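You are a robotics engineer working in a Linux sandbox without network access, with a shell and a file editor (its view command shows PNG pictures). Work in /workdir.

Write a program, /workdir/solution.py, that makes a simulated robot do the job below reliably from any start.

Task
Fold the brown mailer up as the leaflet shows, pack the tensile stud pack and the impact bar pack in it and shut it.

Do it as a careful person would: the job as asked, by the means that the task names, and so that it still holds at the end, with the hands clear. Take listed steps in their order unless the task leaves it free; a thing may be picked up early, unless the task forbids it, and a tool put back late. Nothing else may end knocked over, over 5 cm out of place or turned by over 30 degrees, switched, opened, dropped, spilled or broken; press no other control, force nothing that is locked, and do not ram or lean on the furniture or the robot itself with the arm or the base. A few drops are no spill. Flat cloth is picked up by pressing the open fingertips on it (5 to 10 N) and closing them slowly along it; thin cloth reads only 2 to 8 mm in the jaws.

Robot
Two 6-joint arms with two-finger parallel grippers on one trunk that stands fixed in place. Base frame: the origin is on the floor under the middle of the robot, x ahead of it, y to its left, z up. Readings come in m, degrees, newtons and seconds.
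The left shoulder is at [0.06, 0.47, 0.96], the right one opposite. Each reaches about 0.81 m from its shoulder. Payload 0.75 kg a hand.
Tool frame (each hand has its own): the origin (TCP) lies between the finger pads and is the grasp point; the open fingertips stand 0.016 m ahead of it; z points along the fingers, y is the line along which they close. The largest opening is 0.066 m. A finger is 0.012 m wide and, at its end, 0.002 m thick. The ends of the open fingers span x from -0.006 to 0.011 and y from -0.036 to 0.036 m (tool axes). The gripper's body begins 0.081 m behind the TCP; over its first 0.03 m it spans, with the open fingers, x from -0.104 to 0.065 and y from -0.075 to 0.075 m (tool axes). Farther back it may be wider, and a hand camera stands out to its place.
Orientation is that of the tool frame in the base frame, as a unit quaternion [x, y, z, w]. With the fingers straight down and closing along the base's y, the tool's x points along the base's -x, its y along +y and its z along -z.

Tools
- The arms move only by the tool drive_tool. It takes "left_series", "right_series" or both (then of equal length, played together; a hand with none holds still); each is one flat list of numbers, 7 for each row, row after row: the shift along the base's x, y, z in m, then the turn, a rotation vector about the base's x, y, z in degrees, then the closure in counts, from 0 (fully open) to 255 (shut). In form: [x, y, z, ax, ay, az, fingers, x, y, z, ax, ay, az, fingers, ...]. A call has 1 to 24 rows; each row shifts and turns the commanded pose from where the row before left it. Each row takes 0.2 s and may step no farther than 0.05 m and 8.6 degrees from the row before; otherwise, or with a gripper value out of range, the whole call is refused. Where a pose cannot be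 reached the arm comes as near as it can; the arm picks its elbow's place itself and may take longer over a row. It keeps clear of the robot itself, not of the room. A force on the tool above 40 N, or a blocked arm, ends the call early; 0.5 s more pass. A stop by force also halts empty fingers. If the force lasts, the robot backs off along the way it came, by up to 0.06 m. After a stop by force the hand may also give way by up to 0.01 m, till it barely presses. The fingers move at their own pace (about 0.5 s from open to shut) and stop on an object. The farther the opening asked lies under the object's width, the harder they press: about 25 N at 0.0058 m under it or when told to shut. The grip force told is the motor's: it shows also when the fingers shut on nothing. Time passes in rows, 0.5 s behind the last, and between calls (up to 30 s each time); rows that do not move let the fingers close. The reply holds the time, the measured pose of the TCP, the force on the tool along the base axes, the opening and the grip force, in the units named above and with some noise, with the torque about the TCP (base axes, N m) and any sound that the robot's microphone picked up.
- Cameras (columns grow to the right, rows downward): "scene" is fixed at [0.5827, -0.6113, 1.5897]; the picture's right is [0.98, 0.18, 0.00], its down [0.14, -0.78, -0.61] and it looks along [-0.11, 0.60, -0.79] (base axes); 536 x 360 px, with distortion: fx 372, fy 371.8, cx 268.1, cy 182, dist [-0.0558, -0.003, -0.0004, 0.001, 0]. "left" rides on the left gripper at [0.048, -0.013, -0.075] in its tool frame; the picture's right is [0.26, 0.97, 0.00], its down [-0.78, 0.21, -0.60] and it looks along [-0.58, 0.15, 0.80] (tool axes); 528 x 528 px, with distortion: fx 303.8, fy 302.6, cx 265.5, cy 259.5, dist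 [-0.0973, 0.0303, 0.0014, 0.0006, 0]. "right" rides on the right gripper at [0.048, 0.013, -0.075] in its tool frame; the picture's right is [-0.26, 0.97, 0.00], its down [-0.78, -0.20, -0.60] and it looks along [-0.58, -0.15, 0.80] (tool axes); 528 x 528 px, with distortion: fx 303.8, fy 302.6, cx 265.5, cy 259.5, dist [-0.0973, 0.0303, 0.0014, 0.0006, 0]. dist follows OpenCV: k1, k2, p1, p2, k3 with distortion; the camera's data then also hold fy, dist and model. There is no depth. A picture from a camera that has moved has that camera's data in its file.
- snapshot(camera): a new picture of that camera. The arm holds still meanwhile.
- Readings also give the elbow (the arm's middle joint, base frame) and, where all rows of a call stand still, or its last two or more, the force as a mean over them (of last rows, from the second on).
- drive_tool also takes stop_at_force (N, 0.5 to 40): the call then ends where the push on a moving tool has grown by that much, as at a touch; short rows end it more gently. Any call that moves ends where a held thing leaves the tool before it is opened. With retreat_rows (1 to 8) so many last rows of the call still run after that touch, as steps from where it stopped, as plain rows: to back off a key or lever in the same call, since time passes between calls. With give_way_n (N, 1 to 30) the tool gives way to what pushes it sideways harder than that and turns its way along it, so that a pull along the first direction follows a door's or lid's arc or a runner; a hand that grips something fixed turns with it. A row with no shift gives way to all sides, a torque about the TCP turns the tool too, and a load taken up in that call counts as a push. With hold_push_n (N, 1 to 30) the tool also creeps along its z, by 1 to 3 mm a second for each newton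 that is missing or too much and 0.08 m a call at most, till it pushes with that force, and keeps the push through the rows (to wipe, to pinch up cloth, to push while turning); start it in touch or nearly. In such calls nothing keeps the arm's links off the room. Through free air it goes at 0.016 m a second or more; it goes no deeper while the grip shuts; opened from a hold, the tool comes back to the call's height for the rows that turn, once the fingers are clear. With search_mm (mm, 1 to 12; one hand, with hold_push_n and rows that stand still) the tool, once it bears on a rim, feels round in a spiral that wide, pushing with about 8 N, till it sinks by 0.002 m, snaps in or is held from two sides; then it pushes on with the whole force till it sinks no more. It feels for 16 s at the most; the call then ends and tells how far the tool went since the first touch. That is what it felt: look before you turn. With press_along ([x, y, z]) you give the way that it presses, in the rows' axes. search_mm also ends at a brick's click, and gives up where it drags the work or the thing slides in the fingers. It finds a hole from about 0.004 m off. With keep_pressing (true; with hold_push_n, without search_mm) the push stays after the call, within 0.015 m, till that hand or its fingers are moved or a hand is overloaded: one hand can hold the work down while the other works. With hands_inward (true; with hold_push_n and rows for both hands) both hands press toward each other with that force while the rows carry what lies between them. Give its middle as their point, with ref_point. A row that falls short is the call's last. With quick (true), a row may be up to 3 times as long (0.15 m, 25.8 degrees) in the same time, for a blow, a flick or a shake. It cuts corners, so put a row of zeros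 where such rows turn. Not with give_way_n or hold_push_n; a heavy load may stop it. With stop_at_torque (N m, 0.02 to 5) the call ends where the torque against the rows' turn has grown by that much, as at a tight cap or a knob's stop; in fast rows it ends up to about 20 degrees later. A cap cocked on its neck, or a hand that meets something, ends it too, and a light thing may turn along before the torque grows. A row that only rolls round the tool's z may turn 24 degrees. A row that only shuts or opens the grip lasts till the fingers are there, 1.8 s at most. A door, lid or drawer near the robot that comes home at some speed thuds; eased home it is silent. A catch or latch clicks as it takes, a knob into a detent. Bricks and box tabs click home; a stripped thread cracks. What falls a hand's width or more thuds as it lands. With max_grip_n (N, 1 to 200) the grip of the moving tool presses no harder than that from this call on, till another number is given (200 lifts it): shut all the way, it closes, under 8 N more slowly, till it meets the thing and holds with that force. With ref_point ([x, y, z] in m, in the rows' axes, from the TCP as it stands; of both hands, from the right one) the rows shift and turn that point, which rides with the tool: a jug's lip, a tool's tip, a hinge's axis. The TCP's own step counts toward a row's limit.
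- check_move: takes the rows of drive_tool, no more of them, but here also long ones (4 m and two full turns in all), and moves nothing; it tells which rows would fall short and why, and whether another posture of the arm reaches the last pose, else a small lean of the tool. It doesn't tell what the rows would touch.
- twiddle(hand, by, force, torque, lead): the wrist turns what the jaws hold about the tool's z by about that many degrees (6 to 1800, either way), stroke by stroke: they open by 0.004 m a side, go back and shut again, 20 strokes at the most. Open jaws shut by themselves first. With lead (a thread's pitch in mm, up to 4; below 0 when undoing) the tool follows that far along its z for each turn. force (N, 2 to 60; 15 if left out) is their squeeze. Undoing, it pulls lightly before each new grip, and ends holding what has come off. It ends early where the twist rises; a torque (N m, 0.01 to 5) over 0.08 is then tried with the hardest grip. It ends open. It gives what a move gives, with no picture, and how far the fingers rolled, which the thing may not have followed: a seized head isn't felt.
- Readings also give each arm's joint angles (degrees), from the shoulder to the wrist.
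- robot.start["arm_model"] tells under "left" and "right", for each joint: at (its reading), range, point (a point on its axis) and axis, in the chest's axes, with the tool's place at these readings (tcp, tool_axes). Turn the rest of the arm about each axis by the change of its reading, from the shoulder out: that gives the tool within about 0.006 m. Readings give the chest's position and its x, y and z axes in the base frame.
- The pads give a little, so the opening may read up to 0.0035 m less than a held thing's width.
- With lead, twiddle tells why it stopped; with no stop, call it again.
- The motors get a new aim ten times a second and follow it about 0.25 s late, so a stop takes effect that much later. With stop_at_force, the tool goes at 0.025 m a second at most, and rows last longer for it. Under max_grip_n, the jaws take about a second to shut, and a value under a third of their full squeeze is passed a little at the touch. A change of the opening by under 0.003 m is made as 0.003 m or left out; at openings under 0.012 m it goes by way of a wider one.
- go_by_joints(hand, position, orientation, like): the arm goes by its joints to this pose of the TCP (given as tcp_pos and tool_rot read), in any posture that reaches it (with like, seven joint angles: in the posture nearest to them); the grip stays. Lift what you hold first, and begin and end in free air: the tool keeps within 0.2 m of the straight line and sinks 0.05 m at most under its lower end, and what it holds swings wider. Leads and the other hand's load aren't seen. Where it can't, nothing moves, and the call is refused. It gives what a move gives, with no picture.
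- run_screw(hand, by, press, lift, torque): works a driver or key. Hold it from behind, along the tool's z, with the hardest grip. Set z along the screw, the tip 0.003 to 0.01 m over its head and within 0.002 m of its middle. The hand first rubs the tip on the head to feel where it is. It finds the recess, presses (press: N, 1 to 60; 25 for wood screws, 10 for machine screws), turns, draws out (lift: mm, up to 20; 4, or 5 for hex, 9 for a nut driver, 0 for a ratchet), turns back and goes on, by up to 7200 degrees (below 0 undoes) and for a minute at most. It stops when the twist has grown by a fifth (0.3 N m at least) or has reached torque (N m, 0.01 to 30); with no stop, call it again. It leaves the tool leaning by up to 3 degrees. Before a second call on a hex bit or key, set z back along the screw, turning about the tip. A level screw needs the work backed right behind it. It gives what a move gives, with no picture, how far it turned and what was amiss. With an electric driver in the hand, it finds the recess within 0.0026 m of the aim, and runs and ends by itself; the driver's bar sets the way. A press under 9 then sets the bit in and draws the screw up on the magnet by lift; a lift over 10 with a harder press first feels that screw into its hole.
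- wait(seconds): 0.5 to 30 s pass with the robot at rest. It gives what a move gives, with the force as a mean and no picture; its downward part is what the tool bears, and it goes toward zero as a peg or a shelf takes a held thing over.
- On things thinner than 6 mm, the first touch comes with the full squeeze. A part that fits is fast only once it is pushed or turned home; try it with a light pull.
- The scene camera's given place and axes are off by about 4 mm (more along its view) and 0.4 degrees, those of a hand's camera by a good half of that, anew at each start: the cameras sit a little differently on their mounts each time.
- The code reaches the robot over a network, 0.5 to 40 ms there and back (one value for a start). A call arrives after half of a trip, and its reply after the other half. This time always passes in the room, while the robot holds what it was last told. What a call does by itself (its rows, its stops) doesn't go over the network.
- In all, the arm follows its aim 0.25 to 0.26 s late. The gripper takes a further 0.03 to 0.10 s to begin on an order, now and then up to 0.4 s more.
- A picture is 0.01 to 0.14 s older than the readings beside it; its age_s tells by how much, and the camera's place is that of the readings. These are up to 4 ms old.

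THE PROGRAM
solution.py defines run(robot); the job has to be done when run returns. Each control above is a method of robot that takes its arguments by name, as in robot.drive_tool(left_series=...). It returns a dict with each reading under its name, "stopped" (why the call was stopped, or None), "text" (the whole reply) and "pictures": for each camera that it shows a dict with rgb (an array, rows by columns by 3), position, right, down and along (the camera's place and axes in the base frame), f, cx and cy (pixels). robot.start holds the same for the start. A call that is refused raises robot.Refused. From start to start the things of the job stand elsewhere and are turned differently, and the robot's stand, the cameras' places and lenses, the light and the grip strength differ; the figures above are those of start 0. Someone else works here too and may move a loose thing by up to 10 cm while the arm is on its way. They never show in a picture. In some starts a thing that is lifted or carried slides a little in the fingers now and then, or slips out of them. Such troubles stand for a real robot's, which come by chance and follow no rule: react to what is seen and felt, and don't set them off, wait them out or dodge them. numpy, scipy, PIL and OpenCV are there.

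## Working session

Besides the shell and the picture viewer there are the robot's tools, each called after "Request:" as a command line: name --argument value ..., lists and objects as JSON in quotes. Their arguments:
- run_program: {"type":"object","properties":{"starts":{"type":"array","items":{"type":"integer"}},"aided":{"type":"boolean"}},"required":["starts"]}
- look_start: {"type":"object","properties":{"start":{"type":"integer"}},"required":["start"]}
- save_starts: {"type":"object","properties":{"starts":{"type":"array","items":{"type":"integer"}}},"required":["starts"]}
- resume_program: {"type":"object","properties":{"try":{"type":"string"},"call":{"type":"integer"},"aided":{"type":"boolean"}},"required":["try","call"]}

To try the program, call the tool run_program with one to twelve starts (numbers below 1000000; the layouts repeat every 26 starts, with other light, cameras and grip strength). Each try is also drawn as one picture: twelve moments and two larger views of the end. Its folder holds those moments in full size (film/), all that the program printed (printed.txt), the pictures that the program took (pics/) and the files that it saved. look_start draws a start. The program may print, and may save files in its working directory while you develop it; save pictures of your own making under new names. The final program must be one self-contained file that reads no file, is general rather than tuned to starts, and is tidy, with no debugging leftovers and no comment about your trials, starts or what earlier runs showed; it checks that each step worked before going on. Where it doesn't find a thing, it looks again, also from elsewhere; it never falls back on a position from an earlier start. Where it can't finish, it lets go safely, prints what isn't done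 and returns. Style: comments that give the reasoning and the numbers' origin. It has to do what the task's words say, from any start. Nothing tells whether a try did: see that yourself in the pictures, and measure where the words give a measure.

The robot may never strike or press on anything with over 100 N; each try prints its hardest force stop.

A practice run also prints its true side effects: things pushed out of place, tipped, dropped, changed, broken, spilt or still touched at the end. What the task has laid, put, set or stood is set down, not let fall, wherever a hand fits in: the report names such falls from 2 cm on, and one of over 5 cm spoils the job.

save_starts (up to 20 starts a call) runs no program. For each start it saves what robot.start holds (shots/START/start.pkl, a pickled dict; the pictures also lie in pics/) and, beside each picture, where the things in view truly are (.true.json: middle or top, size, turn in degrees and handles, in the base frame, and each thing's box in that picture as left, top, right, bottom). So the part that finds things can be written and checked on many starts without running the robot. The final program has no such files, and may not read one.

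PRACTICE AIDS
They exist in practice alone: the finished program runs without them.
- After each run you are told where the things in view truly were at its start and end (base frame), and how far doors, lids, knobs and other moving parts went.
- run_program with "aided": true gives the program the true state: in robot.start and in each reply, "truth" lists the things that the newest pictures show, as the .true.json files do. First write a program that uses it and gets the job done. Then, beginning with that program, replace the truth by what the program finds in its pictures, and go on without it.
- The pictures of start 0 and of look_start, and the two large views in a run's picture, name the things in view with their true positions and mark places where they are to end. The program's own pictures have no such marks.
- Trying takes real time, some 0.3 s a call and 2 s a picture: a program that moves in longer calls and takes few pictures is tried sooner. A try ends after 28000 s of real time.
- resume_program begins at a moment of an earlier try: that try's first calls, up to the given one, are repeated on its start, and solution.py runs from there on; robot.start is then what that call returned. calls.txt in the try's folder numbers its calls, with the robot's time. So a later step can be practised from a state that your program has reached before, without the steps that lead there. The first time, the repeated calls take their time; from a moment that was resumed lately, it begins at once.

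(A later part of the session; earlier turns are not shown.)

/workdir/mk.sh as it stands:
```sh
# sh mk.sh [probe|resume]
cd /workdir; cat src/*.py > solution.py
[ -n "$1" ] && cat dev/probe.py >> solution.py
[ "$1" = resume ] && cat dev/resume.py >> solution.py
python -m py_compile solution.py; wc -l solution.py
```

View /workdir/view/inside119b.png

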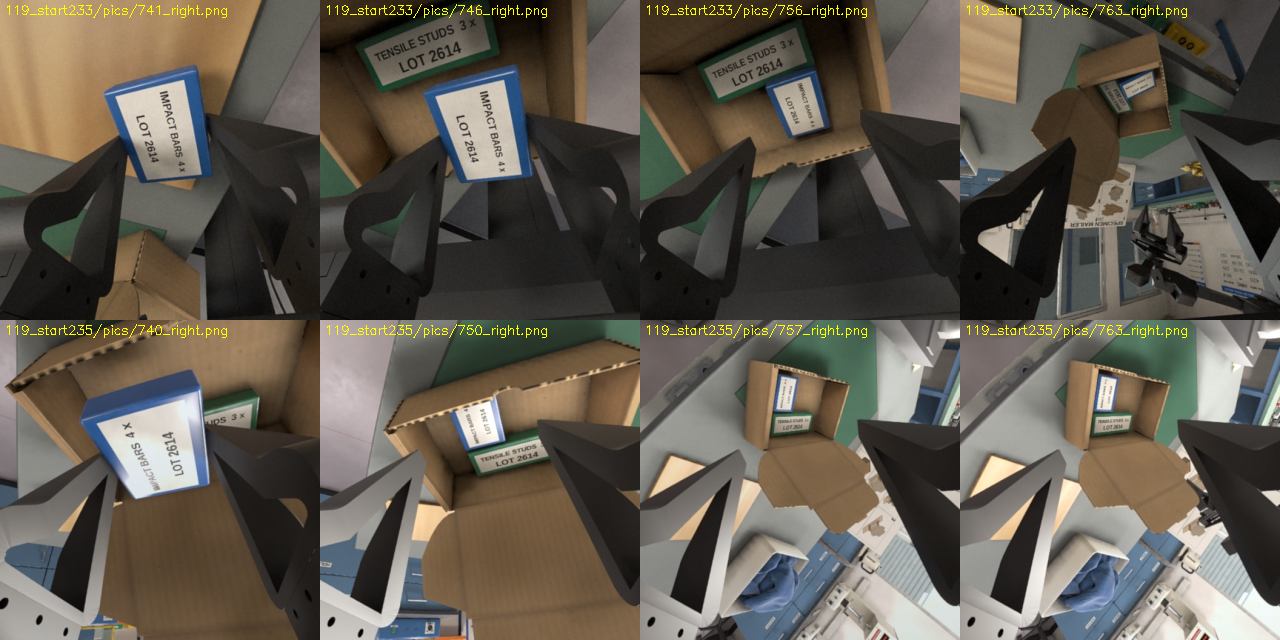

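Request:
run_program --starts '[258,330,284,356,382,310]' --aided false

```text
start 258: the program ran to its end; ended at 1748 s after 851 calls; force stops 0; side effects: none; picture: runs/120_start258/film.png
truly, at the start (base frame, m): brown mailer middle [0.301, 0.231, 0.741], turned -28.0 degrees; tensile stud pack middle [0.555, 0.028, 0.756], turned -26.0 degrees; brown mailer inside top [0.303, 0.234, 0.743], turned -28.0 degrees; impact bar pack middle [0.512, -0.058, 0.756], turned -26.0 degrees; brown mailer lid middle [0.386, 0.39, 0.741], turned to -0.0 degrees (shut 90.0, open 0.0); brown mailer tuck flap middle [0.426, 0.466, 0.741], turned to -0.0 degrees (shut 90.0, open 0.0); brown mailer back wall middle [0.344, 0.311, 0.741], turned to -0.0 degrees (shut 90.0, open 0.0); brown mailer left lid wing middle [0.291, 0.442, 0.741], turned to 0.0 degrees (shut 90.0, open 0.0); brown mailer right lid wing middle [0.483, 0.34, 0.741], turned to 0.0 degrees (shut 90.0, open 0.0); brown mailer left back ear middle [0.235, 0.367, 0.741], turned to 0.0 degrees (shut 90.0, open 0.0); brown mailer right back ear middle [0.451, 0.253, 0.741], turned to 0.0 degrees (shut 90.0, open 0.0); brown mailer left outer wall middle [0.188, 0.291, 0.741], turned to 0.0 degrees (shut 90.0, open 0.0); brown mailer right outer wall middle [0.414, 0.171, 0.741], turned to 0.0 degrees (shut 90.0, open 0.0); brown mailer right wall top middle [0.443, 0.155, 0.741], turned to 0.0 degrees (shut 90.0, open 0.0); brown mailer left inner wall middle [0.131, 0.322, 0.741], turned to 0.0 degrees (shut 90.0, open 0.0); mailer leaflet middle [0.672, 0.553, 0.873], turned -42.0 degrees
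truly, at the end (base frame, m): brown mailer left wall top middle [0.348, 0.166, 0.801], turned to 80.1 degrees (shut 90.0, open 0.0); brown mailer left outer wall middle [0.348, 0.17, 0.771], turned to 89.6 degrees (shut 90.0, open 0.0); brown mailer left lid wing middle [0.348, 0.159, 0.776], turned to 88.9 degrees (shut 90.0, open 0.0); brown mailer left inner wall middle [0.348, 0.163, 0.773], turned to 99.1 degrees (shut 90.0, open 0.0); brown mailer lid middle [0.351, 0.071, 0.798], turned to 91.0 degrees (shut 90.0, open 0.0); brown mailer front wall middle [0.289, 0.07, 0.771], turned to 89.2 degrees (shut 90.0, open 0.0); brown mailer tuck flap middle [0.292, 0.07, 0.77], turned to 88.6 degrees (shut 90.0, open 0.0); brown mailer back wall middle [0.412, 0.073, 0.771], turned to 91.2 degrees (shut 90.0, open 0.0); brown mailer right wall top middle [0.353, -0.024, 0.801], turned to 80.4 degrees (shut 90.0, open 0.0); brown mailer right outer wall middle [0.353, -0.027, 0.771], turned to 89.6 degrees (shut 90.0, open 0.0); brown mailer right inner wall middle [0.353, -0.02, 0.773], turned to 98.8 degrees (shut 90.0, open 0.0)
truly, parts that move: brown mailer lid turns from 90 (shut) to 0 (open) degrees: -0 at the start, -38.3 to 91 on the way, 91 at the end; brown mailer tuck flap turns from 90 (shut) to 0 (open) degrees: -0 at the start, -1.3 to 124.9 on the way, 88.6 at the end; brown mailer back wall turns from 90 (shut) to 0 (open) degrees: -0 at the start, -0 to 145.8 on the way, 91.2 at the end; brown mailer left lid wing turns from 90 (shut) to 0 (open) degrees: 0 at the start, -24.2 to 89.2 on the way, 88.9 at the end; brown mailer right lid wing turns from 90 (shut) to 0 (open) degrees: 0 at the start, 0 to 90.5 on the way, 89 at the end; brown mailer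 left back ear turns from 90 (shut) to 0 (open) degrees: 0 at the start, -25.8 to 152.3 on the way, 89.6 at the end; brown mailer right back ear turns from 90 (shut) to 0 (open) degrees: 0 at the start, -25.8 to 150.1 on the way, 89.6 at the end; brown mailer left outer wall turns from 90 (shut) to 0 (open) degrees: 0 at the start, 0 to 90.5 on the way, 89.6 at the end
The mailer is folded, packed and shut.

start 330: the program ran to its end; ended at 999 s after 472 calls; force stops 1, the hardest at 40 N; side effects: none; picture: runs/120_start330/film.png
truly, at the start (base frame, m): brown mailer middle [0.246, 0.156, 0.741], turned -45.0 degrees; tensile stud pack middle [0.561, -0.071, 0.756], turned -127.0 degrees; brown mailer inside top [0.249, 0.159, 0.743], turned -45.0 degrees; impact bar pack middle [0.484, -0.013, 0.756], turned -127.0 degrees; brown mailer back wall middle [0.31, 0.221, 0.741], turned to -0.0 degrees (shut 90.0, open 0.0); brown mailer lid middle [0.373, 0.284, 0.741], turned to -0.0 degrees (shut 90.0, open 0.0); brown mailer right back ear middle [0.396, 0.134, 0.741], turned to 0.0 degrees (shut 90.0, open 0.0); brown mailer right lid wing middle [0.451, 0.208, 0.741], turned to 0.0 degrees (shut 90.0, open 0.0); brown mailer right outer wall middle [0.337, 0.066, 0.741], turned to 0.0 degrees (shut 90.0, open 0.0); brown mailer tuck flap middle [0.434, 0.345, 0.741], turned to -0.0 degrees (shut 90.0, open 0.0); brown mailer right front ear middle [0.27, 0.006, 0.741], turned to -0.0 degrees (shut 90.0, open 0.0); brown mailer right wall top middle [0.36, 0.043, 0.741], turned to 0.0 degrees (shut 90.0, open 0.0); brown mailer left lid wing middle [0.297, 0.362, 0.741], turned to 0.0 degrees (shut 90.0, open 0.0); brown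 mailer left back ear middle [0.223, 0.306, 0.741], turned to 0.0 degrees (shut 90.0, open 0.0); brown mailer right inner wall middle [0.383, 0.02, 0.741], turned to 0.0 degrees (shut 90.0, open 0.0); brown mailer left outer wall middle [0.155, 0.246, 0.741], turned to 0.0 degrees (shut 90.0, open 0.0)
truly, at the end (base frame, m): brown mailer middle [0.334, 0.22, 0.741], turned -55.0 degrees; tensile stud pack middle [0.605, -0.235, 0.748], turned -121.0 degrees; brown mailer inside top [0.338, 0.222, 0.743], turned -55.0 degrees; impact bar pack middle [0.527, -0.203, 0.748], turned 180.0 degrees; brown mailer tuck flap middle [0.486, 0.326, 0.9], turned to 0.8 degrees (shut 90.0, open 0.0); brown mailer left lid wing middle [0.375, 0.382, 0.84], turned to 1.3 degrees (shut 90.0, open 0.0); brown mailer lid middle [0.437, 0.292, 0.839], turned to -22.9 degrees (shut 90.0, open 0.0); brown mailer right front ear middle [0.332, 0.069, 0.749], turned to -0.0 degrees (shut 90.0, open 0.0); brown mailer right inner wall middle [0.445, 0.062, 0.742], turned to -0.0 degrees (shut 90.0, open 0.0); brown mailer left back ear middle [0.324, 0.362, 0.767], turned to -1.2 degrees (shut 90.0, open 0.0); brown mailer right wall top middle [0.426, 0.088, 0.742], turned to 0.1 degrees (shut 90.0, open 0.0); dispatch board middle [0.542, -0.057, 0.744], turned -127.0 degrees; brown mailer back wall middle [0.394, 0.262, 0.769], turned to 68.1 degrees (shut 90.0, open 0.0); brown mailer right lid wing middle [0.5, 0.203, 0.84], turned to 0.0 degrees (shut 90.0, open 0.0); brown mailer right outer wall middle [0.408, 0.115, 0.742], turned to 0.0 degrees (shut 90.0, open 0.0); mailer leaflet middle [0.574, 0.489, 0.873], turned -33.0 degrees
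truly, parts that move: brown mailer back wall turns from 90 (shut) to 0 (open) degrees: -0 at the start, -0 to 132.4 on the way, 68.1 at the end; brown mailer lid turns from 90 (shut) to 0 (open) degrees: -0 at the start, -48.1 to 13.9 on the way, -22.9 at the end; brown mailer right back ear turns from 90 (shut) to 0 (open) degrees: 0 at the start, -0.1 to 0 on the way, -0.1 at the end; brown mailer right lid wing turns from 90 (shut) to 0 (open) degrees: 0 at the start, 0 to 0 on the way, 0 at the end; brown mailer right outer wall turns from 90 (shut) to 0 (open) degrees: 0 at the start, 0 to 0.5 on the way, 0 at the end; brown mailer tuck flap turns from 90 (shut) to 0 (open) degrees: -0 at the start, -0 to 0.8 on the way, 0.8 at the end; brown mailer right front ear turns from 90 (shut) to 0 (open) degrees: -0 at the start, -0 to -0 on the way, -0 at the end; brown mailer right wall top turns from 90 (shut) to 0 (open) degrees: 0 at the start, 0 to 0.2 on the way, 0.1 at the end
Stopped: there is no room at the front wall. Not done: raise the front wall; fold the right ears in; fold the left ears in; roll the right wall in; roll the left wall in; pack the tensile stud pack; pack the impact bar pack; fold the wings in; tuck the flap in; shut the lid.

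start 284: the program ran to its end; ended at 1718 s after 886 calls; force stops 0; side effects: none; picture: runs/120_start284/film.png
truly, at the start (base frame, m): brown mailer middle [0.301, 0.231, 0.741], turned -28.0 degrees; tensile stud pack middle [0.555, 0.028, 0.756], turned -26.0 degrees; brown mailer inside top [0.303, 0.234, 0.743], turned -28.0 degrees; impact bar pack middle [0.512, -0.058, 0.756], turned -26.0 degrees; brown mailer back wall middle [0.344, 0.311, 0.741], turned to -0.0 degrees (shut 90.0, open 0.0); brown mailer right back ear middle [0.451, 0.253, 0.741], turned to 0.0 degrees (shut 90.0, open 0.0); brown mailer lid middle [0.386, 0.39, 0.741], turned to -0.0 degrees (shut 90.0, open 0.0); brown mailer right outer wall middle [0.414, 0.171, 0.741], turned to 0.0 degrees (shut 90.0, open 0.0); brown mailer right lid wing middle [0.483, 0.34, 0.741], turned to 0.0 degrees (shut 90.0, open 0.0); brown mailer right wall top middle [0.443, 0.155, 0.741], turned to 0.0 degrees (shut 90.0, open 0.0); brown mailer left back ear middle [0.235, 0.367, 0.741], turned to 0.0 degrees (shut 90.0, open 0.0); brown mailer front wall middle [0.259, 0.151, 0.741], turned to 0.0 degrees (shut 90.0, open 0.0); brown mailer right inner wall middle [0.472, 0.14, 0.741], turned to 0.0 degrees (shut 90.0, open 0.0); brown mailer left lid wing middle [0.291, 0.442, 0.741], turned to 0.0 degrees (shut 90.0, open 0.0); brown mailer left outer wall middle [0.188, 0.291, 0.741], turned to 0.0 degrees (shut 90.0, open 0.0); brown mailer right front ear middle [0.367, 0.094, 0.741], turned to -0.0 degrees (shut 90.0, open 0.0)
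truly, at the end (base frame, m): brown mailer left wall top middle [0.354, 0.163, 0.801], turned to 80.3 degrees (shut 90.0, open 0.0); brown mailer left outer wall middle [0.354, 0.167, 0.771], turned to 89.6 degrees (shut 90.0, open 0.0); brown mailer left lid wing middle [0.354, 0.156, 0.776], turned to 89.0 degrees (shut 90.0, open 0.0); brown mailer left inner wall middle [0.354, 0.16, 0.773], turned to 99.0 degrees (shut 90.0, open 0.0); brown mailer lid middle [0.357, 0.068, 0.798], turned to 90.9 degrees (shut 90.0, open 0.0); brown mailer front wall middle [0.295, 0.066, 0.771], turned to 89.1 degrees (shut 90.0, open 0.0); brown mailer tuck flap middle [0.298, 0.066, 0.77], turned to 88.6 degrees (shut 90.0, open 0.0); brown mailer right wall top middle [0.36, -0.027, 0.801], turned to 80.8 degrees (shut 90.0, open 0.0); brown mailer back wall middle [0.418, 0.07, 0.771], turned to 91.3 degrees (shut 90.0, open 0.0); brown mailer right outer wall middle [0.36, -0.03, 0.771], turned to 89.6 degrees (shut 90.0, open 0.0); brown mailer right inner wall middle [0.36, -0.023, 0.773], turned to 98.4 degrees (shut 90.0, open 0.0); brown mailer right lid wing middle [0.36, -0.019, 0.776], turned to 89.0 degrees (shut 90.0, open 0.0); dispatch board middle [0.556, -0.027, 0.744], turned -25.0 degrees
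truly, parts that move: brown mailer back wall turns from 90 (shut) to 0 (open) degrees: -0 at the start, -0 to 146.4 on the way, 91.3 at the end; brown mailer right back ear turns from 90 (shut) to 0 (open) degrees: 0 at the start, -27.5 to 148.4 on the way, 89.6 at the end; brown mailer lid turns from 90 (shut) to 0 (open) degrees: -0 at the start, -38.9 to 90.9 on the way, 90.9 at the end; brown mailer right outer wall turns from 90 (shut) to 0 (open) degrees: 0 at the start, 0 to 90.4 on the way, 89.6 at the end; brown mailer right lid wing turns from 90 (shut) to 0 (open) degrees: 0 at the start, 0 to 89.9 on the way, 89 at the end; brown mailer right wall top turns from 90 (shut) to 0 (open) degrees: 0 at the start, -0.4 to 98.3 on the way, 80.8 at the end; brown mailer left back ear turns from 90 (shut) to 0 (open) degrees: 0 at the start, -27.5 to 155.4 on the way, 89.6 at the end; brown mailer front wall turns from 90 (shut) to 0 (open) degrees: 0 at the start, 0 to 144.3 on the way, 89.1 at the end
The mailer is folded, packed and shut.

start 356: the program ran to its end; ended at 1911 s after 931 calls; force stops 2, the hardest at 40 N; side effects: none; picture: runs/120_start356/film.png
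truly, at the start (base frame, m): brown mailer middle [0.246, 0.156, 0.741], turned -45.0 degrees; tensile stud pack middle [0.561, -0.071, 0.756], turned -127.0 degrees; brown mailer inside top [0.249, 0.159, 0.743], turned -45.0 degrees; impact bar pack middle [0.484, -0.013, 0.756], turned -127.0 degrees; brown mailer tuck flap middle [0.434, 0.345, 0.741], turned to -0.0 degrees (shut 90.0, open 0.0); brown mailer lid middle [0.373, 0.284, 0.741], turned to -0.0 degrees (shut 90.0, open 0.0); brown mailer right lid wing middle [0.451, 0.209, 0.741], turned to 0.0 degrees (shut 90.0, open 0.0); mailer leaflet middle [0.573, 0.489, 0.873], turned -33.0 degrees; brown mailer back wall middle [0.31, 0.221, 0.741], turned to -0.0 degrees (shut 90.0, open 0.0); brown mailer left lid wing middle [0.297, 0.362, 0.741], turned to 0.0 degrees (shut 90.0, open 0.0); brown mailer right back ear middle [0.396, 0.134, 0.741], turned to 0.0 degrees (shut 90.0, open 0.0); brown mailer left back ear middle [0.222, 0.306, 0.741], turned to 0.0 degrees (shut 90.0, open 0.0); brown mailer right front ear middle [0.27, 0.006, 0.741], turned to -0.0 degrees (shut 90.0, open 0.0); brown mailer right wall top middle [0.36, 0.043, 0.741], turned to 0.0 degrees (shut 90.0, open 0.0); brown mailer right inner wall middle [0.383, 0.02, 0.741], turned to 0.0 degrees (shut 90.0, open 0.0); brown mailer right outer wall middle [0.337, 0.066, 0.741], turned to 0.0 degrees (shut 90.0, open 0.0)
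truly, at the end (base frame, m): brown mailer left wall top middle [0.353, 0.157, 0.801], turned to 80.7 degrees (shut 90.0, open 0.0); brown mailer left outer wall middle [0.353, 0.161, 0.771], turned to 89.6 degrees (shut 90.0, open 0.0); brown mailer left lid wing middle [0.353, 0.15, 0.776], turned to 88.9 degrees (shut 90.0, open 0.0); brown mailer left inner wall middle [0.353, 0.154, 0.773], turned to 98.6 degrees (shut 90.0, open 0.0); brown mailer lid middle [0.355, 0.062, 0.798], turned to 90.9 degrees (shut 90.0, open 0.0); brown mailer front wall middle [0.293, 0.061, 0.771], turned to 89.1 degrees (shut 90.0, open 0.0); brown mailer tuck flap middle [0.296, 0.061, 0.77], turned to 88.6 degrees (shut 90.0, open 0.0); brown mailer back wall middle [0.416, 0.064, 0.771], turned to 91.3 degrees (shut 90.0, open 0.0); brown mailer right wall top middle [0.357, -0.033, 0.801], turned to 80.0 degrees (shut 90.0, open 0.0); mailer leaflet middle [0.573, 0.489, 0.873], turned -33.0 degrees; brown mailer right outer wall middle [0.358, -0.036, 0.771], turned to 89.6 degrees (shut 90.0, open 0.0); brown mailer right inner wall middle [0.357, -0.029, 0.773], turned to 99.2 degrees (shut 90.0, open 0.0); dispatch board middle [0.563, -0.058, 0.744], turned -128.0 degrees
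truly, parts that move: brown mailer tuck flap turns from 90 (shut) to 0 (open) degrees: -0 at the start, -0 to 122.2 on the way, 88.6 at the end; brown mailer lid turns from 90 (shut) to 0 (open) degrees: -0 at the start, -62.9 to 90.9 on the way, 90.9 at the end; brown mailer right lid wing turns from 90 (shut) to 0 (open) degrees: 0 at the start, 0 to 92.7 on the way, 88.9 at the end; brown mailer back wall turns from 90 (shut) to 0 (open) degrees: -0 at the start, -0 to 145.5 on the way, 91.3 at the end; brown mailer left lid wing turns from 90 (shut) to 0 (open) degrees: 0 at the start, -14.8 to 92.8 on the way, 88.9 at the end; brown mailer right back ear turns from 90 (shut) to 0 (open) degrees: 0 at the start, -25.9 to 151.7 on the way, 89.6 at the end; brown mailer left back ear turns from 90 (shut) to 0 (open) degrees: 0 at the start, -25.9 to 153.1 on the way, 89.6 at the end; brown mailer right front ear turns from 90 (shut) to 0 (open) degrees: -0 at the start, -19.1 to 152.4 on the way, 89.5 at the end
The mailer is folded, packed and shut.

start 382: the program ran to its end; ended at 1812 s after 886 calls; force stops 0; side effects: none; picture: runs/120_start382/film.png
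truly, at the start (base frame, m): brown mailer middle [0.246, 0.156, 0.741], turned -45.0 degrees; tensile stud pack middle [0.561, -0.071, 0.756], turned -127.0 degrees; brown mailer inside top [0.249, 0.159, 0.743], turned -45.0 degrees; impact bar pack middle [0.484, -0.013, 0.756], turned -127.0 degrees; brown mailer right inner wall middle [0.383, 0.02, 0.741], turned to 0.0 degrees (shut 90.0, open 0.0); brown mailer right front ear middle [0.27, 0.006, 0.741], turned to -0.0 degrees (shut 90.0, open 0.0); brown mailer right wall top middle [0.36, 0.043, 0.741], turned to 0.0 degrees (shut 90.0, open 0.0); brown mailer right outer wall middle [0.337, 0.066, 0.741], turned to 0.0 degrees (shut 90.0, open 0.0); dispatch board middle [0.523, -0.042, 0.744], turned -127.0 degrees; brown mailer lid middle [0.373, 0.284, 0.741], turned to -0.0 degrees (shut 90.0, open 0.0); brown mailer right back ear middle [0.396, 0.134, 0.741], turned to 0.0 degrees (shut 90.0, open 0.0); brown mailer right lid wing middle [0.451, 0.208, 0.741], turned to 0.0 degrees (shut 90.0, open 0.0); brown mailer back wall middle [0.31, 0.221, 0.741], turned to -0.0 degrees (shut 90.0, open 0.0); brown mailer front wall middle [0.182, 0.091, 0.741], turned to 0.0 degrees (shut 90.0, open 0.0); brown mailer tuck flap middle [0.434, 0.345, 0.741], turned to -0.0 degrees (shut 90.0, open 0.0); brown mailer left lid wing middle [0.297, 0.362, 0.741], turned to 0.0 degrees (shut 90.0, open 0.0)
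truly, at the end (base frame, m): brown mailer left wall top middle [0.339, 0.162, 0.801], turned to 80.4 degrees (shut 90.0, open 0.0); brown mailer left outer wall middle [0.339, 0.165, 0.771], turned to 89.6 degrees (shut 90.0, open 0.0); brown mailer left lid wing middle [0.34, 0.154, 0.776], turned to 89.0 degrees (shut 90.0, open 0.0); brown mailer left inner wall middle [0.34, 0.158, 0.773], turned to 98.8 degrees (shut 90.0, open 0.0); brown mailer lid middle [0.345, 0.067, 0.798], turned to 91.0 degrees (shut 90.0, open 0.0); brown mailer back wall middle [0.406, 0.07, 0.771], turned to 91.2 degrees (shut 90.0, open 0.0); brown mailer front wall middle [0.283, 0.063, 0.771], turned to 89.2 degrees (shut 90.0, open 0.0); brown mailer tuck flap middle [0.286, 0.063, 0.77], turned to 88.6 degrees (shut 90.0, open 0.0); brown mailer right wall top middle [0.35, -0.028, 0.801], turned to 80.3 degrees (shut 90.0, open 0.0); mailer leaflet middle [0.574, 0.489, 0.873], turned -33.0 degrees; brown mailer right outer wall middle [0.35, -0.032, 0.771], turned to 89.6 degrees (shut 90.0, open 0.0); brown mailer right inner wall middle [0.35, -0.024, 0.773], turned to 98.9 degrees (shut 90.0, open 0.0); dispatch board middle [0.566, -0.055, 0.744], turned -130.0 degrees
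truly, parts that move: brown mailer right inner wall turns from 90 (shut) to 0 (open) degrees: 0 at the start, 0 to 110 on the way, 98.9 at the end; brown mailer right front ear turns from 90 (shut) to 0 (open) degrees: -0 at the start, -21.5 to 149.3 on the way, 89.5 at the end; brown mailer right wall top turns from 90 (shut) to 0 (open) degrees: 0 at the start, 0 to 98.4 on the way, 80.3 at the end; brown mailer right outer wall turns from 90 (shut) to 0 (open) degrees: 0 at the start, -1.7 to 90.4 on the way, 89.6 at the end; brown mailer lid turns from 90 (shut) to 0 (open) degrees: -0 at the start, -42.9 to 91 on the way, 91 at the end; brown mailer right back ear turns from 90 (shut) to 0 (open) degrees: 0 at the start, -26.8 to 151.5 on the way, 89.6 at the end; brown mailer right lid wing turns from 90 (shut) to 0 (open) degrees: 0 at the start, -2.4 to 90.9 on the way, 89 at the end; brown mailer back wall turns from 90 (shut) to 0 (open) degrees: -0 at the start, -0 to 145.9 on the way, 91.2 at the end
The mailer is folded, packed and shut.

start 310: the program ran to its end; ended at 1724 s after 882 calls; force stops 0; side effects: none; picture: runs/120_start310/film.png
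truly, at the start (base frame, m): brown mailer middle [0.301, 0.231, 0.741], turned -28.0 degrees; tensile stud pack middle [0.555, 0.028, 0.756], turned -26.0 degrees; brown mailer inside top [0.303, 0.234, 0.743], turned -28.0 degrees; impact bar pack middle [0.512, -0.058, 0.756], turned -26.0 degrees; brown mailer back wall middle [0.344, 0.311, 0.741], turned to -0.0 degrees (shut 90.0, open 0.0); brown mailer right lid wing middle [0.483, 0.34, 0.741], turned to 0.0 degrees (shut 90.0, open 0.0); brown mailer right back ear middle [0.451, 0.253, 0.741], turned to 0.0 degrees (shut 90.0, open 0.0); brown mailer lid middle [0.386, 0.39, 0.741], turned to -0.0 degrees (shut 90.0, open 0.0); brown mailer right outer wall middle [0.414, 0.171, 0.741], turned to 0.0 degrees (shut 90.0, open 0.0); brown mailer tuck flap middle [0.426, 0.466, 0.741], turned to -0.0 degrees (shut 90.0, open 0.0); brown mailer right wall top middle [0.443, 0.155, 0.741], turned to 0.0 degrees (shut 90.0, open 0.0); brown mailer left lid wing middle [0.291, 0.442, 0.741], turned to 0.0 degrees (shut 90.0, open 0.0); brown mailer left back ear middle [0.235, 0.367, 0.741], turned to 0.0 degrees (shut 90.0, open 0.0); brown mailer right inner wall middle [0.472, 0.14, 0.741], turned to 0.0 degrees (shut 90.0, open 0.0); brown mailer left outer wall middle [0.188, 0.291, 0.741], turned to 0.0 degrees (shut 90.0, open 0.0); brown mailer front wall middle [0.259, 0.151, 0.741], turned to 0.0 degrees (shut 90.0, open 0.0)
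truly, at the end (base frame, m): brown mailer left wall top middle [0.344, 0.16, 0.801], turned to 80.6 degrees (shut 90.0, open 0.0); brown mailer left outer wall middle [0.343, 0.163, 0.771], turned to 89.6 degrees (shut 90.0, open 0.0); brown mailer left lid wing middle [0.345, 0.152, 0.776], turned to 89.0 degrees (shut 90.0, open 0.0); brown mailer left inner wall middle [0.344, 0.156, 0.773], turned to 98.6 degrees (shut 90.0, open 0.0); brown mailer lid middle [0.357, 0.065, 0.798], turned to 90.9 degrees (shut 90.0, open 0.0); brown mailer back wall middle [0.417, 0.074, 0.771], turned to 91.3 degrees (shut 90.0, open 0.0); brown mailer front wall middle [0.296, 0.057, 0.771], turned to 89.1 degrees (shut 90.0, open 0.0); brown mailer right wall top middle [0.37, -0.029, 0.801], turned to 80.3 degrees (shut 90.0, open 0.0); brown mailer right outer wall middle [0.371, -0.032, 0.771], turned to 89.6 degrees (shut 90.0, open 0.0); brown mailer right inner wall middle [0.37, -0.025, 0.773], turned to 98.9 degrees (shut 90.0, open 0.0)
truly, parts that move: brown mailer back wall turns from 90 (shut) to 0 (open) degrees: -0 at the start, -0 to 147.1 on the way, 91.3 at the end; brown mailer right lid wing turns from 90 (shut) to 0 (open) degrees: 0 at the start, -5.1 to 91.5 on the way, 89 at the end; brown mailer right back ear turns from 90 (shut) to 0 (open) degrees: 0 at the start, -27.9 to 152.3 on the way, 89.6 at the end; brown mailer lid turns from 90 (shut) to 0 (open) degrees: -0 at the start, -43.2 to 90.9 on the way, 90.9 at the end; brown mailer right outer wall turns from 90 (shut) to 0 (open) degrees: 0 at the start, 0 to 90.4 on the way, 89.6 at the end; brown mailer tuck flap turns from 90 (shut) to 0 (open) degrees: -0 at the start, -0.2 to 122.7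 on the way, 88.7 at the end; brown mailer right wall top turns from 90 (shut) to 0 (open) degrees: 0 at the start, -1.4 to 98.3 on the way, 80.3 at the end; brown mailer left lid wing turns from 90 (shut) to 0 (open) degrees: 0 at the start, -1.1 to 93 on the way, 89 at the end
The mailer is folded, packed and shut.
```

View /workdir/runs/120_start330/film.png

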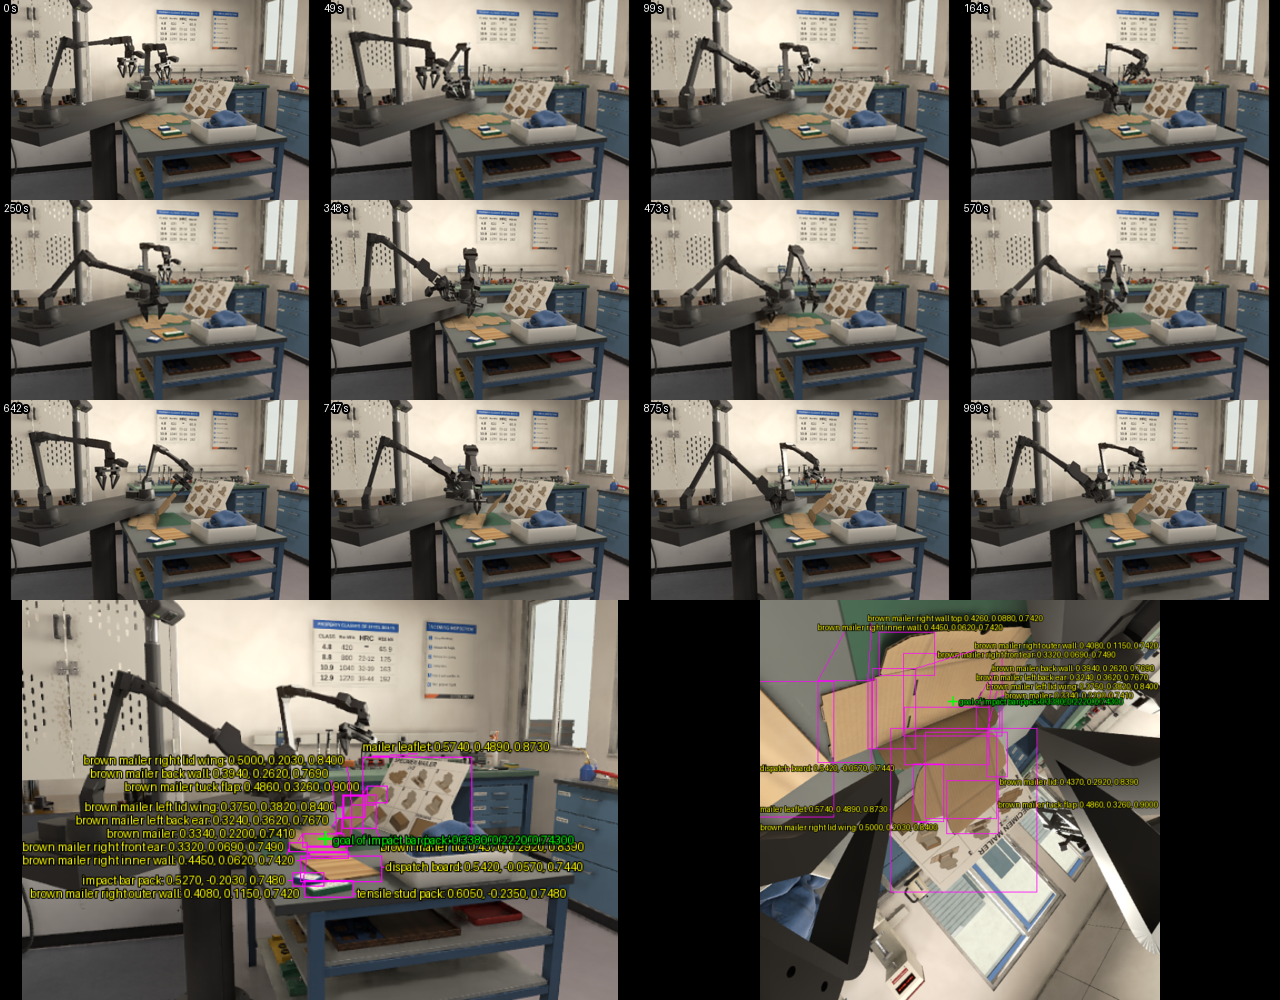

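```bash
cd /workdir && sh mk.sh probe && cat dev/probe.py | head -120; sed -n '/^def plan_front_sweep/,/^def raise_front/p' src/f_folding.py
```

```text
3651 solution.py


# ---- development probe (not part of the final program) ----
import sys as _sys, pickle as _pickle, traceback as _tb, time as _time
_S = dict(n=0, truth={}, t=0, log=open('log.txt', 'a'))
def _log(*a): print(*a, file=_S['log'], flush=True)
def _who():
    f = _sys._getframe(2); out = []
    while f and len(out) < 3:
        if f.f_code.co_name not in ('drive', 'move', 'to', 'follow', '_drive', '_call', 'call', 'attempt', 'repeat_until', '<lambda>', '_carry_out', 'carry_out', 'run', '<module>', '<genexpr>', '<listcomp>') and f.f_code.co_filename == _log.__code__.co_filename:
            out.append(f'{f.f_code.co_name}:{f.f_lineno}')
        f = f.f_back
    return '<'.join(out)
_call0 = Cell.call
def _call(self, control, **k):
    r = _call0(self, control, **k); _S['n'] += 1; _S['t'] = r.get('time', _S['t'])
    for t in r.get('truth', []): _S['truth'][t['name']] = t
    odd = [l for l in r['text'].split('\n') if l.startswith('heard') or 'out of reach' in l]
    if r.get('stopped') or odd: _log('  !!', _S['n'], r.get('stopped'), *[l[:200] for l in odd])
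    if control == 'drive_tool':
        _log(_S['n'], _who(), *[f"{h[0]} {Hand(self, h).point.round(1)} e{(Hand(self, h).point - Hand(self, h).aim).round(1)} F{Hand(self, h).force.round(1)} w{self.arms[h].opening:.0f}" for h in HANDS if h + '_series' in k])
    return r
Cell.call = _call
def _state(cell):
    out = f"box {place_of(cell.box).round(1)} " + ' '.join(f"{''.join(w[0] for w in n.split()) if ' ' in n else n}={a:.0f}" for n, a in cell.angles.items() if abs(a) > 3)
    m = _S['truth'].get('brown mailer')
    if m: out += f"\n      TRUE {(np.array(m['centre'][:2]) * 1000).round(1)} {m['yaw']} tilt {m['tilt']} " + ' '.join(f"{n[13:]}={t['now']:.0f}" for n, t in _S['truth'].items() if n.startswith('brown mailer') and 'now' in t and abs(t['now']) > 3)
    return out
_look0 = look
def look(cell, *a, **k): _look0(cell, *a, **k); _log('  look', _S['n'], _state(cell))
_fit0 = fit
def fit(model, *a, **k):
    r = _fit0(model, *a, **k); who = _sys._getframe(1).f_code.co_name
    if who in ('fitted', 'track'): _log('    share', who, round(float(r), 2), getattr(model, 'edges_seen', None), place_of(model.pose).round(1))
    return r
_see0 = see_pack
def see_pack(cell, pack):
    _see0(cell, pack); t = _S['truth'].get(pack.name)
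    _log('  see', pack.name[:3], pack.centre.round(), round(yaw_of(pack.pose)), 'in box', apply(inverse(cell.box), pack.centre).round(), 'mat', apply(inverse(cell.mat), pack.centre).round(), 'board', place_of(cell.board).round(), t and ('TRUE', (np.array(t['centre']) * 1000).round(), t['yaw'], t['tilt']))
_hand0 = see_at_hand
def see_at_hand(cell, pack):
    T = pack.pose; ok = _hand0(cell, pack); _log('  at hand', ok, difference(T, pack.pose).round(1)); return ok
_choose0 = choose_move
def choose_move(cell, pack):
    m = _choose0(cell, pack); _log('move', m.kind, m.pack.name[:3], round(m.cost), m.goal[:3, 3].round(), round(yaw_of(m.goal))); return m
_recover0 = recover
def recover(cell, creases):
    e = _sys.exc_info(); _log('FAILED', _S['n'], e[1], [f'{f.name}:{f.lineno}' for f in _tb.extract_tb(e[2])][1:]); _recover0(cell, creases)
_letgo0 = let_go
def let_go(cell):
    e = _sys.exc_info()
    if e[0] and not issubclass(e[0], Setback): _log('CRASH', _tb.format_exc())
    _letgo0(cell)
_carry_out0 = carry_out
def carry_out(cell, step):
    def action(c): _log('=====', step.task, 'call', _S['n'], 't', round(_S['t'])); step.action(c)
    try:
        with open(f"state_{_S['n']}.pkl", 'wb') as f: f.write(_pickle.dumps(_plain({k: v for k, v in vars(cell).items() if k != 'robot'})))
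        _log('MARK', step.task, 'call', _S['n'], 't', round(_S['t']))
    except Exception as e: _log('no state', e)
    _carry_out0(cell, step._replace(action=action)); _log('DONE' if step.done() else 'SKIPPED', step.task)
def _plain(v):
    if isinstance(v, dict): return {k: _plain(x) for k, x in v.items()}
    if isinstance(v, list): return [_plain(x) for x in v]
    if isinstance(v, (Arm, Chain, Camera, Pack)): return {'__class__': type(v).__name__, **_plain(vars(v))}
    return v
def _revive(v):
    if isinstance(v, list): return [_revive(x) for x in v]
    if not isinstance(v, dict): return v
    v = {k: _revive(x) for k, x in v.items()}
    if '__class__' not in v: return v
    c = globals()[v.pop('__class__')]; o = c.__new__(c); vars(o).update(v); return o
def plan_front_sweep(cell):
    swept = [card_points(cell.box, cell.angles_with({'front': angle}), ('front', LEFT.front_ear))
             for angle in range(60, 151, 18)]
    ways = {x: front_way(x, cell.angles['front']) for x in (78, 55, 32)}
    return plan_at_front(cell, ways, plan_turning, (25, 42, 60, 80), {12: 0, 28: 0}, swept)


def loosen_front(cell):
    hand, plan = Hand(cell, 'right'), plan_front_pry(cell)
    need(plan.cost < BLOCKED, 'there is no room at the front wall')
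    top = 51 if plate_gap(place_of(cell.box)[None], LEFT.front_ear)[0] > 5 else 36  # its ear may be under the plate
    hold_along(hand.other, plan.holding, 20)
    pushes = iter((10, 12, 14))

    def pry_front():
        pry(hand, plan.route, front_edge(plan.x, top, next(pushes)))
        cell.angles['front'] = top * .4
        look(cell, dict(front=(0, 30, 1)), [hand.name])

    repeat_until(lambda: cell.angles['front'] > 7, pry_front, 3, 'the front wall stays flat')
    hand.other.leave()
    look(cell)


def raise_front(cell):
```

Request:
run_program --starts '[330,356]' --aided false

```text
start 330: the program ran to its end; ended at 2278 s after 1116 calls; force stops 1, the hardest at 40 N; side effects: none; picture: runs/121_start330/film.png
truly, at the start (base frame, m): brown mailer middle [0.246, 0.156, 0.741], turned -45.0 degrees; tensile stud pack middle [0.561, -0.071, 0.756], turned -127.0 degrees; brown mailer inside top [0.249, 0.159, 0.743], turned -45.0 degrees; impact bar pack middle [0.484, -0.013, 0.756], turned -127.0 degrees; brown mailer back wall middle [0.31, 0.221, 0.741], turned to -0.0 degrees (shut 90.0, open 0.0); brown mailer lid middle [0.373, 0.284, 0.741], turned to -0.0 degrees (shut 90.0, open 0.0); brown mailer right back ear middle [0.396, 0.134, 0.741], turned to 0.0 degrees (shut 90.0, open 0.0); brown mailer right lid wing middle [0.451, 0.208, 0.741], turned to 0.0 degrees (shut 90.0, open 0.0); brown mailer right outer wall middle [0.337, 0.066, 0.741], turned to 0.0 degrees (shut 90.0, open 0.0); brown mailer tuck flap middle [0.434, 0.345, 0.741], turned to -0.0 degrees (shut 90.0, open 0.0); brown mailer right front ear middle [0.27, 0.006, 0.741], turned to -0.0 degrees (shut 90.0, open 0.0); brown mailer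 right wall top middle [0.36, 0.043, 0.741], turned to 0.0 degrees (shut 90.0, open 0.0); brown mailer left lid wing middle [0.297, 0.362, 0.741], turned to 0.0 degrees (shut 90.0, open 0.0); brown mailer left back ear middle [0.223, 0.306, 0.741], turned to 0.0 degrees (shut 90.0, open 0.0); brown mailer right inner wall middle [0.383, 0.02, 0.741], turned to 0.0 degrees (shut 90.0, open 0.0); brown mailer left outer wall middle [0.155, 0.246, 0.741], turned to 0.0 degrees (shut 90.0, open 0.0)
truly, at the end (base frame, m): brown mailer left wall top middle [0.352, 0.138, 0.801], turned to 80.6 degrees (shut 90.0, open 0.0); brown mailer left outer wall middle [0.352, 0.142, 0.771], turned to 89.6 degrees (shut 90.0, open 0.0); brown mailer left lid wing middle [0.352, 0.131, 0.776], turned to 89.0 degrees (shut 90.0, open 0.0); brown mailer left inner wall middle [0.352, 0.135, 0.773], turned to 98.6 degrees (shut 90.0, open 0.0); brown mailer right wall top middle [0.352, -0.052, 0.801], turned to 80.5 degrees (shut 90.0, open 0.0); brown mailer lid middle [0.352, 0.043, 0.798], turned to 90.9 degrees (shut 90.0, open 0.0); brown mailer right outer wall middle [0.353, -0.055, 0.771], turned to 89.6 degrees (shut 90.0, open 0.0); brown mailer right inner wall middle [0.352, -0.048, 0.773], turned to 98.7 degrees (shut 90.0, open 0.0); brown mailer front wall middle [0.29, 0.043, 0.771], turned to 89.1 degrees (shut 90.0, open 0.0); brown mailer tuck flap middle [0.293, 0.043, 0.77], turned to 88.6 degrees (shut 90.0, open 0.0); mailer leaflet middle [0.574, 0.489, 0.873], turned -33.0 degrees; brown mailer back wall middle [0.413, 0.043, 0.771], turned to 91.3 degrees (shut 90.0, open 0.0); dispatch board middle [0.562, -0.062, 0.744], turned -129.0 degrees
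truly, parts that move: brown mailer back wall turns from 90 (shut) to 0 (open) degrees: -0 at the start, -0 to 144.8 on the way, 91.3 at the end; brown mailer lid turns from 90 (shut) to 0 (open) degrees: -0 at the start, -62.4 to 90.9 on the way, 90.9 at the end; brown mailer right back ear turns from 90 (shut) to 0 (open) degrees: 0 at the start, -23.7 to 155.5 on the way, 89.6 at the end; brown mailer right lid wing turns from 90 (shut) to 0 (open) degrees: 0 at the start, -0.7 to 92 on the way, 89 at the end; brown mailer right outer wall turns from 90 (shut) to 0 (open) degrees: 0 at the start, -2.3 to 90.5 on the way, 89.6 at the end; brown mailer tuck flap turns from 90 (shut) to 0 (open) degrees: -0 at the start, -0 to 121.5 on the way, 88.6 at the end; brown mailer right front ear turns from 90 (shut) to 0 (open) degrees: -0 at the start, -22.4 to 152 on the way, 89.5 at the end; brown mailer right wall top turns from 90 (shut) to 0 (open) degrees: 0 at the start, 0 to 98 on the way, 80.5 at the end
The mailer is folded, packed and shut.

start 356: the program ran to its end; ended at 1814 s after 933 calls; force stops 1, the hardest at 40 N; side effects: none; picture: runs/121_start356/film.png
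truly, at the start (base frame, m): brown mailer middle [0.246, 0.156, 0.741], turned -45.0 degrees; tensile stud pack middle [0.561, -0.071, 0.756], turned -127.0 degrees; brown mailer inside top [0.249, 0.159, 0.743], turned -45.0 degrees; impact bar pack middle [0.484, -0.013, 0.756], turned -127.0 degrees; brown mailer tuck flap middle [0.434, 0.345, 0.741], turned to -0.0 degrees (shut 90.0, open 0.0); brown mailer lid middle [0.373, 0.284, 0.741], turned to -0.0 degrees (shut 90.0, open 0.0); brown mailer right lid wing middle [0.451, 0.209, 0.741], turned to 0.0 degrees (shut 90.0, open 0.0); mailer leaflet middle [0.573, 0.489, 0.873], turned -33.0 degrees; brown mailer back wall middle [0.31, 0.221, 0.741], turned to -0.0 degrees (shut 90.0, open 0.0); brown mailer left lid wing middle [0.297, 0.362, 0.741], turned to 0.0 degrees (shut 90.0, open 0.0); brown mailer right back ear middle [0.396, 0.134, 0.741], turned to 0.0 degrees (shut 90.0, open 0.0); brown mailer left back ear middle [0.222, 0.306, 0.741], turned to 0.0 degrees (shut 90.0, open 0.0); brown mailer right front ear middle [0.27, 0.006, 0.741], turned to -0.0 degrees (shut 90.0, open 0.0); brown mailer right wall top middle [0.36, 0.043, 0.741], turned to 0.0 degrees (shut 90.0, open 0.0); brown mailer right inner wall middle [0.383, 0.02, 0.741], turned to 0.0 degrees (shut 90.0, open 0.0); brown mailer right outer wall middle [0.337, 0.066, 0.741], turned to 0.0 degrees (shut 90.0, open 0.0)
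truly, at the end (base frame, m): brown mailer left wall top middle [0.354, 0.141, 0.801], turned to 80.1 degrees (shut 90.0, open 0.0); brown mailer left outer wall middle [0.354, 0.144, 0.771], turned to 89.6 degrees (shut 90.0, open 0.0); brown mailer left lid wing middle [0.354, 0.133, 0.776], turned to 89.0 degrees (shut 90.0, open 0.0); brown mailer left inner wall middle [0.354, 0.137, 0.773], turned to 99.1 degrees (shut 90.0, open 0.0); brown mailer lid middle [0.356, 0.046, 0.798], turned to 90.9 degrees (shut 90.0, open 0.0); brown mailer right wall top middle [0.359, -0.05, 0.801], turned to 80.6 degrees (shut 90.0, open 0.0); brown mailer right outer wall middle [0.359, -0.053, 0.771], turned to 89.6 degrees (shut 90.0, open 0.0); brown mailer front wall middle [0.294, 0.044, 0.771], turned to 89.1 degrees (shut 90.0, open 0.0); brown mailer right inner wall middle [0.359, -0.046, 0.773], turned to 98.6 degrees (shut 90.0, open 0.0); brown mailer back wall middle [0.417, 0.047, 0.771], turned to 91.3 degrees (shut 90.0, open 0.0); mailer leaflet middle [0.573, 0.489, 0.873], turned -33.0 degrees; dispatch board middle [0.547, -0.061, 0.744], turned -126.0 degrees
truly, parts that move: brown mailer tuck flap turns from 90 (shut) to 0 (open) degrees: -0 at the start, -0 to 126 on the way, 88.6 at the end; brown mailer lid turns from 90 (shut) to 0 (open) degrees: -0 at the start, -59.6 to 90.9 on the way, 90.9 at the end; brown mailer right lid wing turns from 90 (shut) to 0 (open) degrees: 0 at the start, 0 to 92.6 on the way, 89 at the end; brown mailer back wall turns from 90 (shut) to 0 (open) degrees: -0 at the start, -0 to 142.6 on the way, 91.3 at the end; brown mailer left lid wing turns from 90 (shut) to 0 (open) degrees: 0 at the start, -7.8 to 93.2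 on the way, 89 at the end; brown mailer right back ear turns from 90 (shut) to 0 (open) degrees: 0 at the start, -17.9 to 150.8 on the way, 89.6 at the end; brown mailer left back ear turns from 90 (shut) to 0 (open) degrees: 0 at the start, -17.9 to 155.2 on the way, 89.6 at the end; brown mailer right front ear turns from 90 (shut) to 0 (open) degrees: -0 at the start, -15.5 to 148.2 on the way, 89.5 at the end
The mailer is folded, packed and shut.
```

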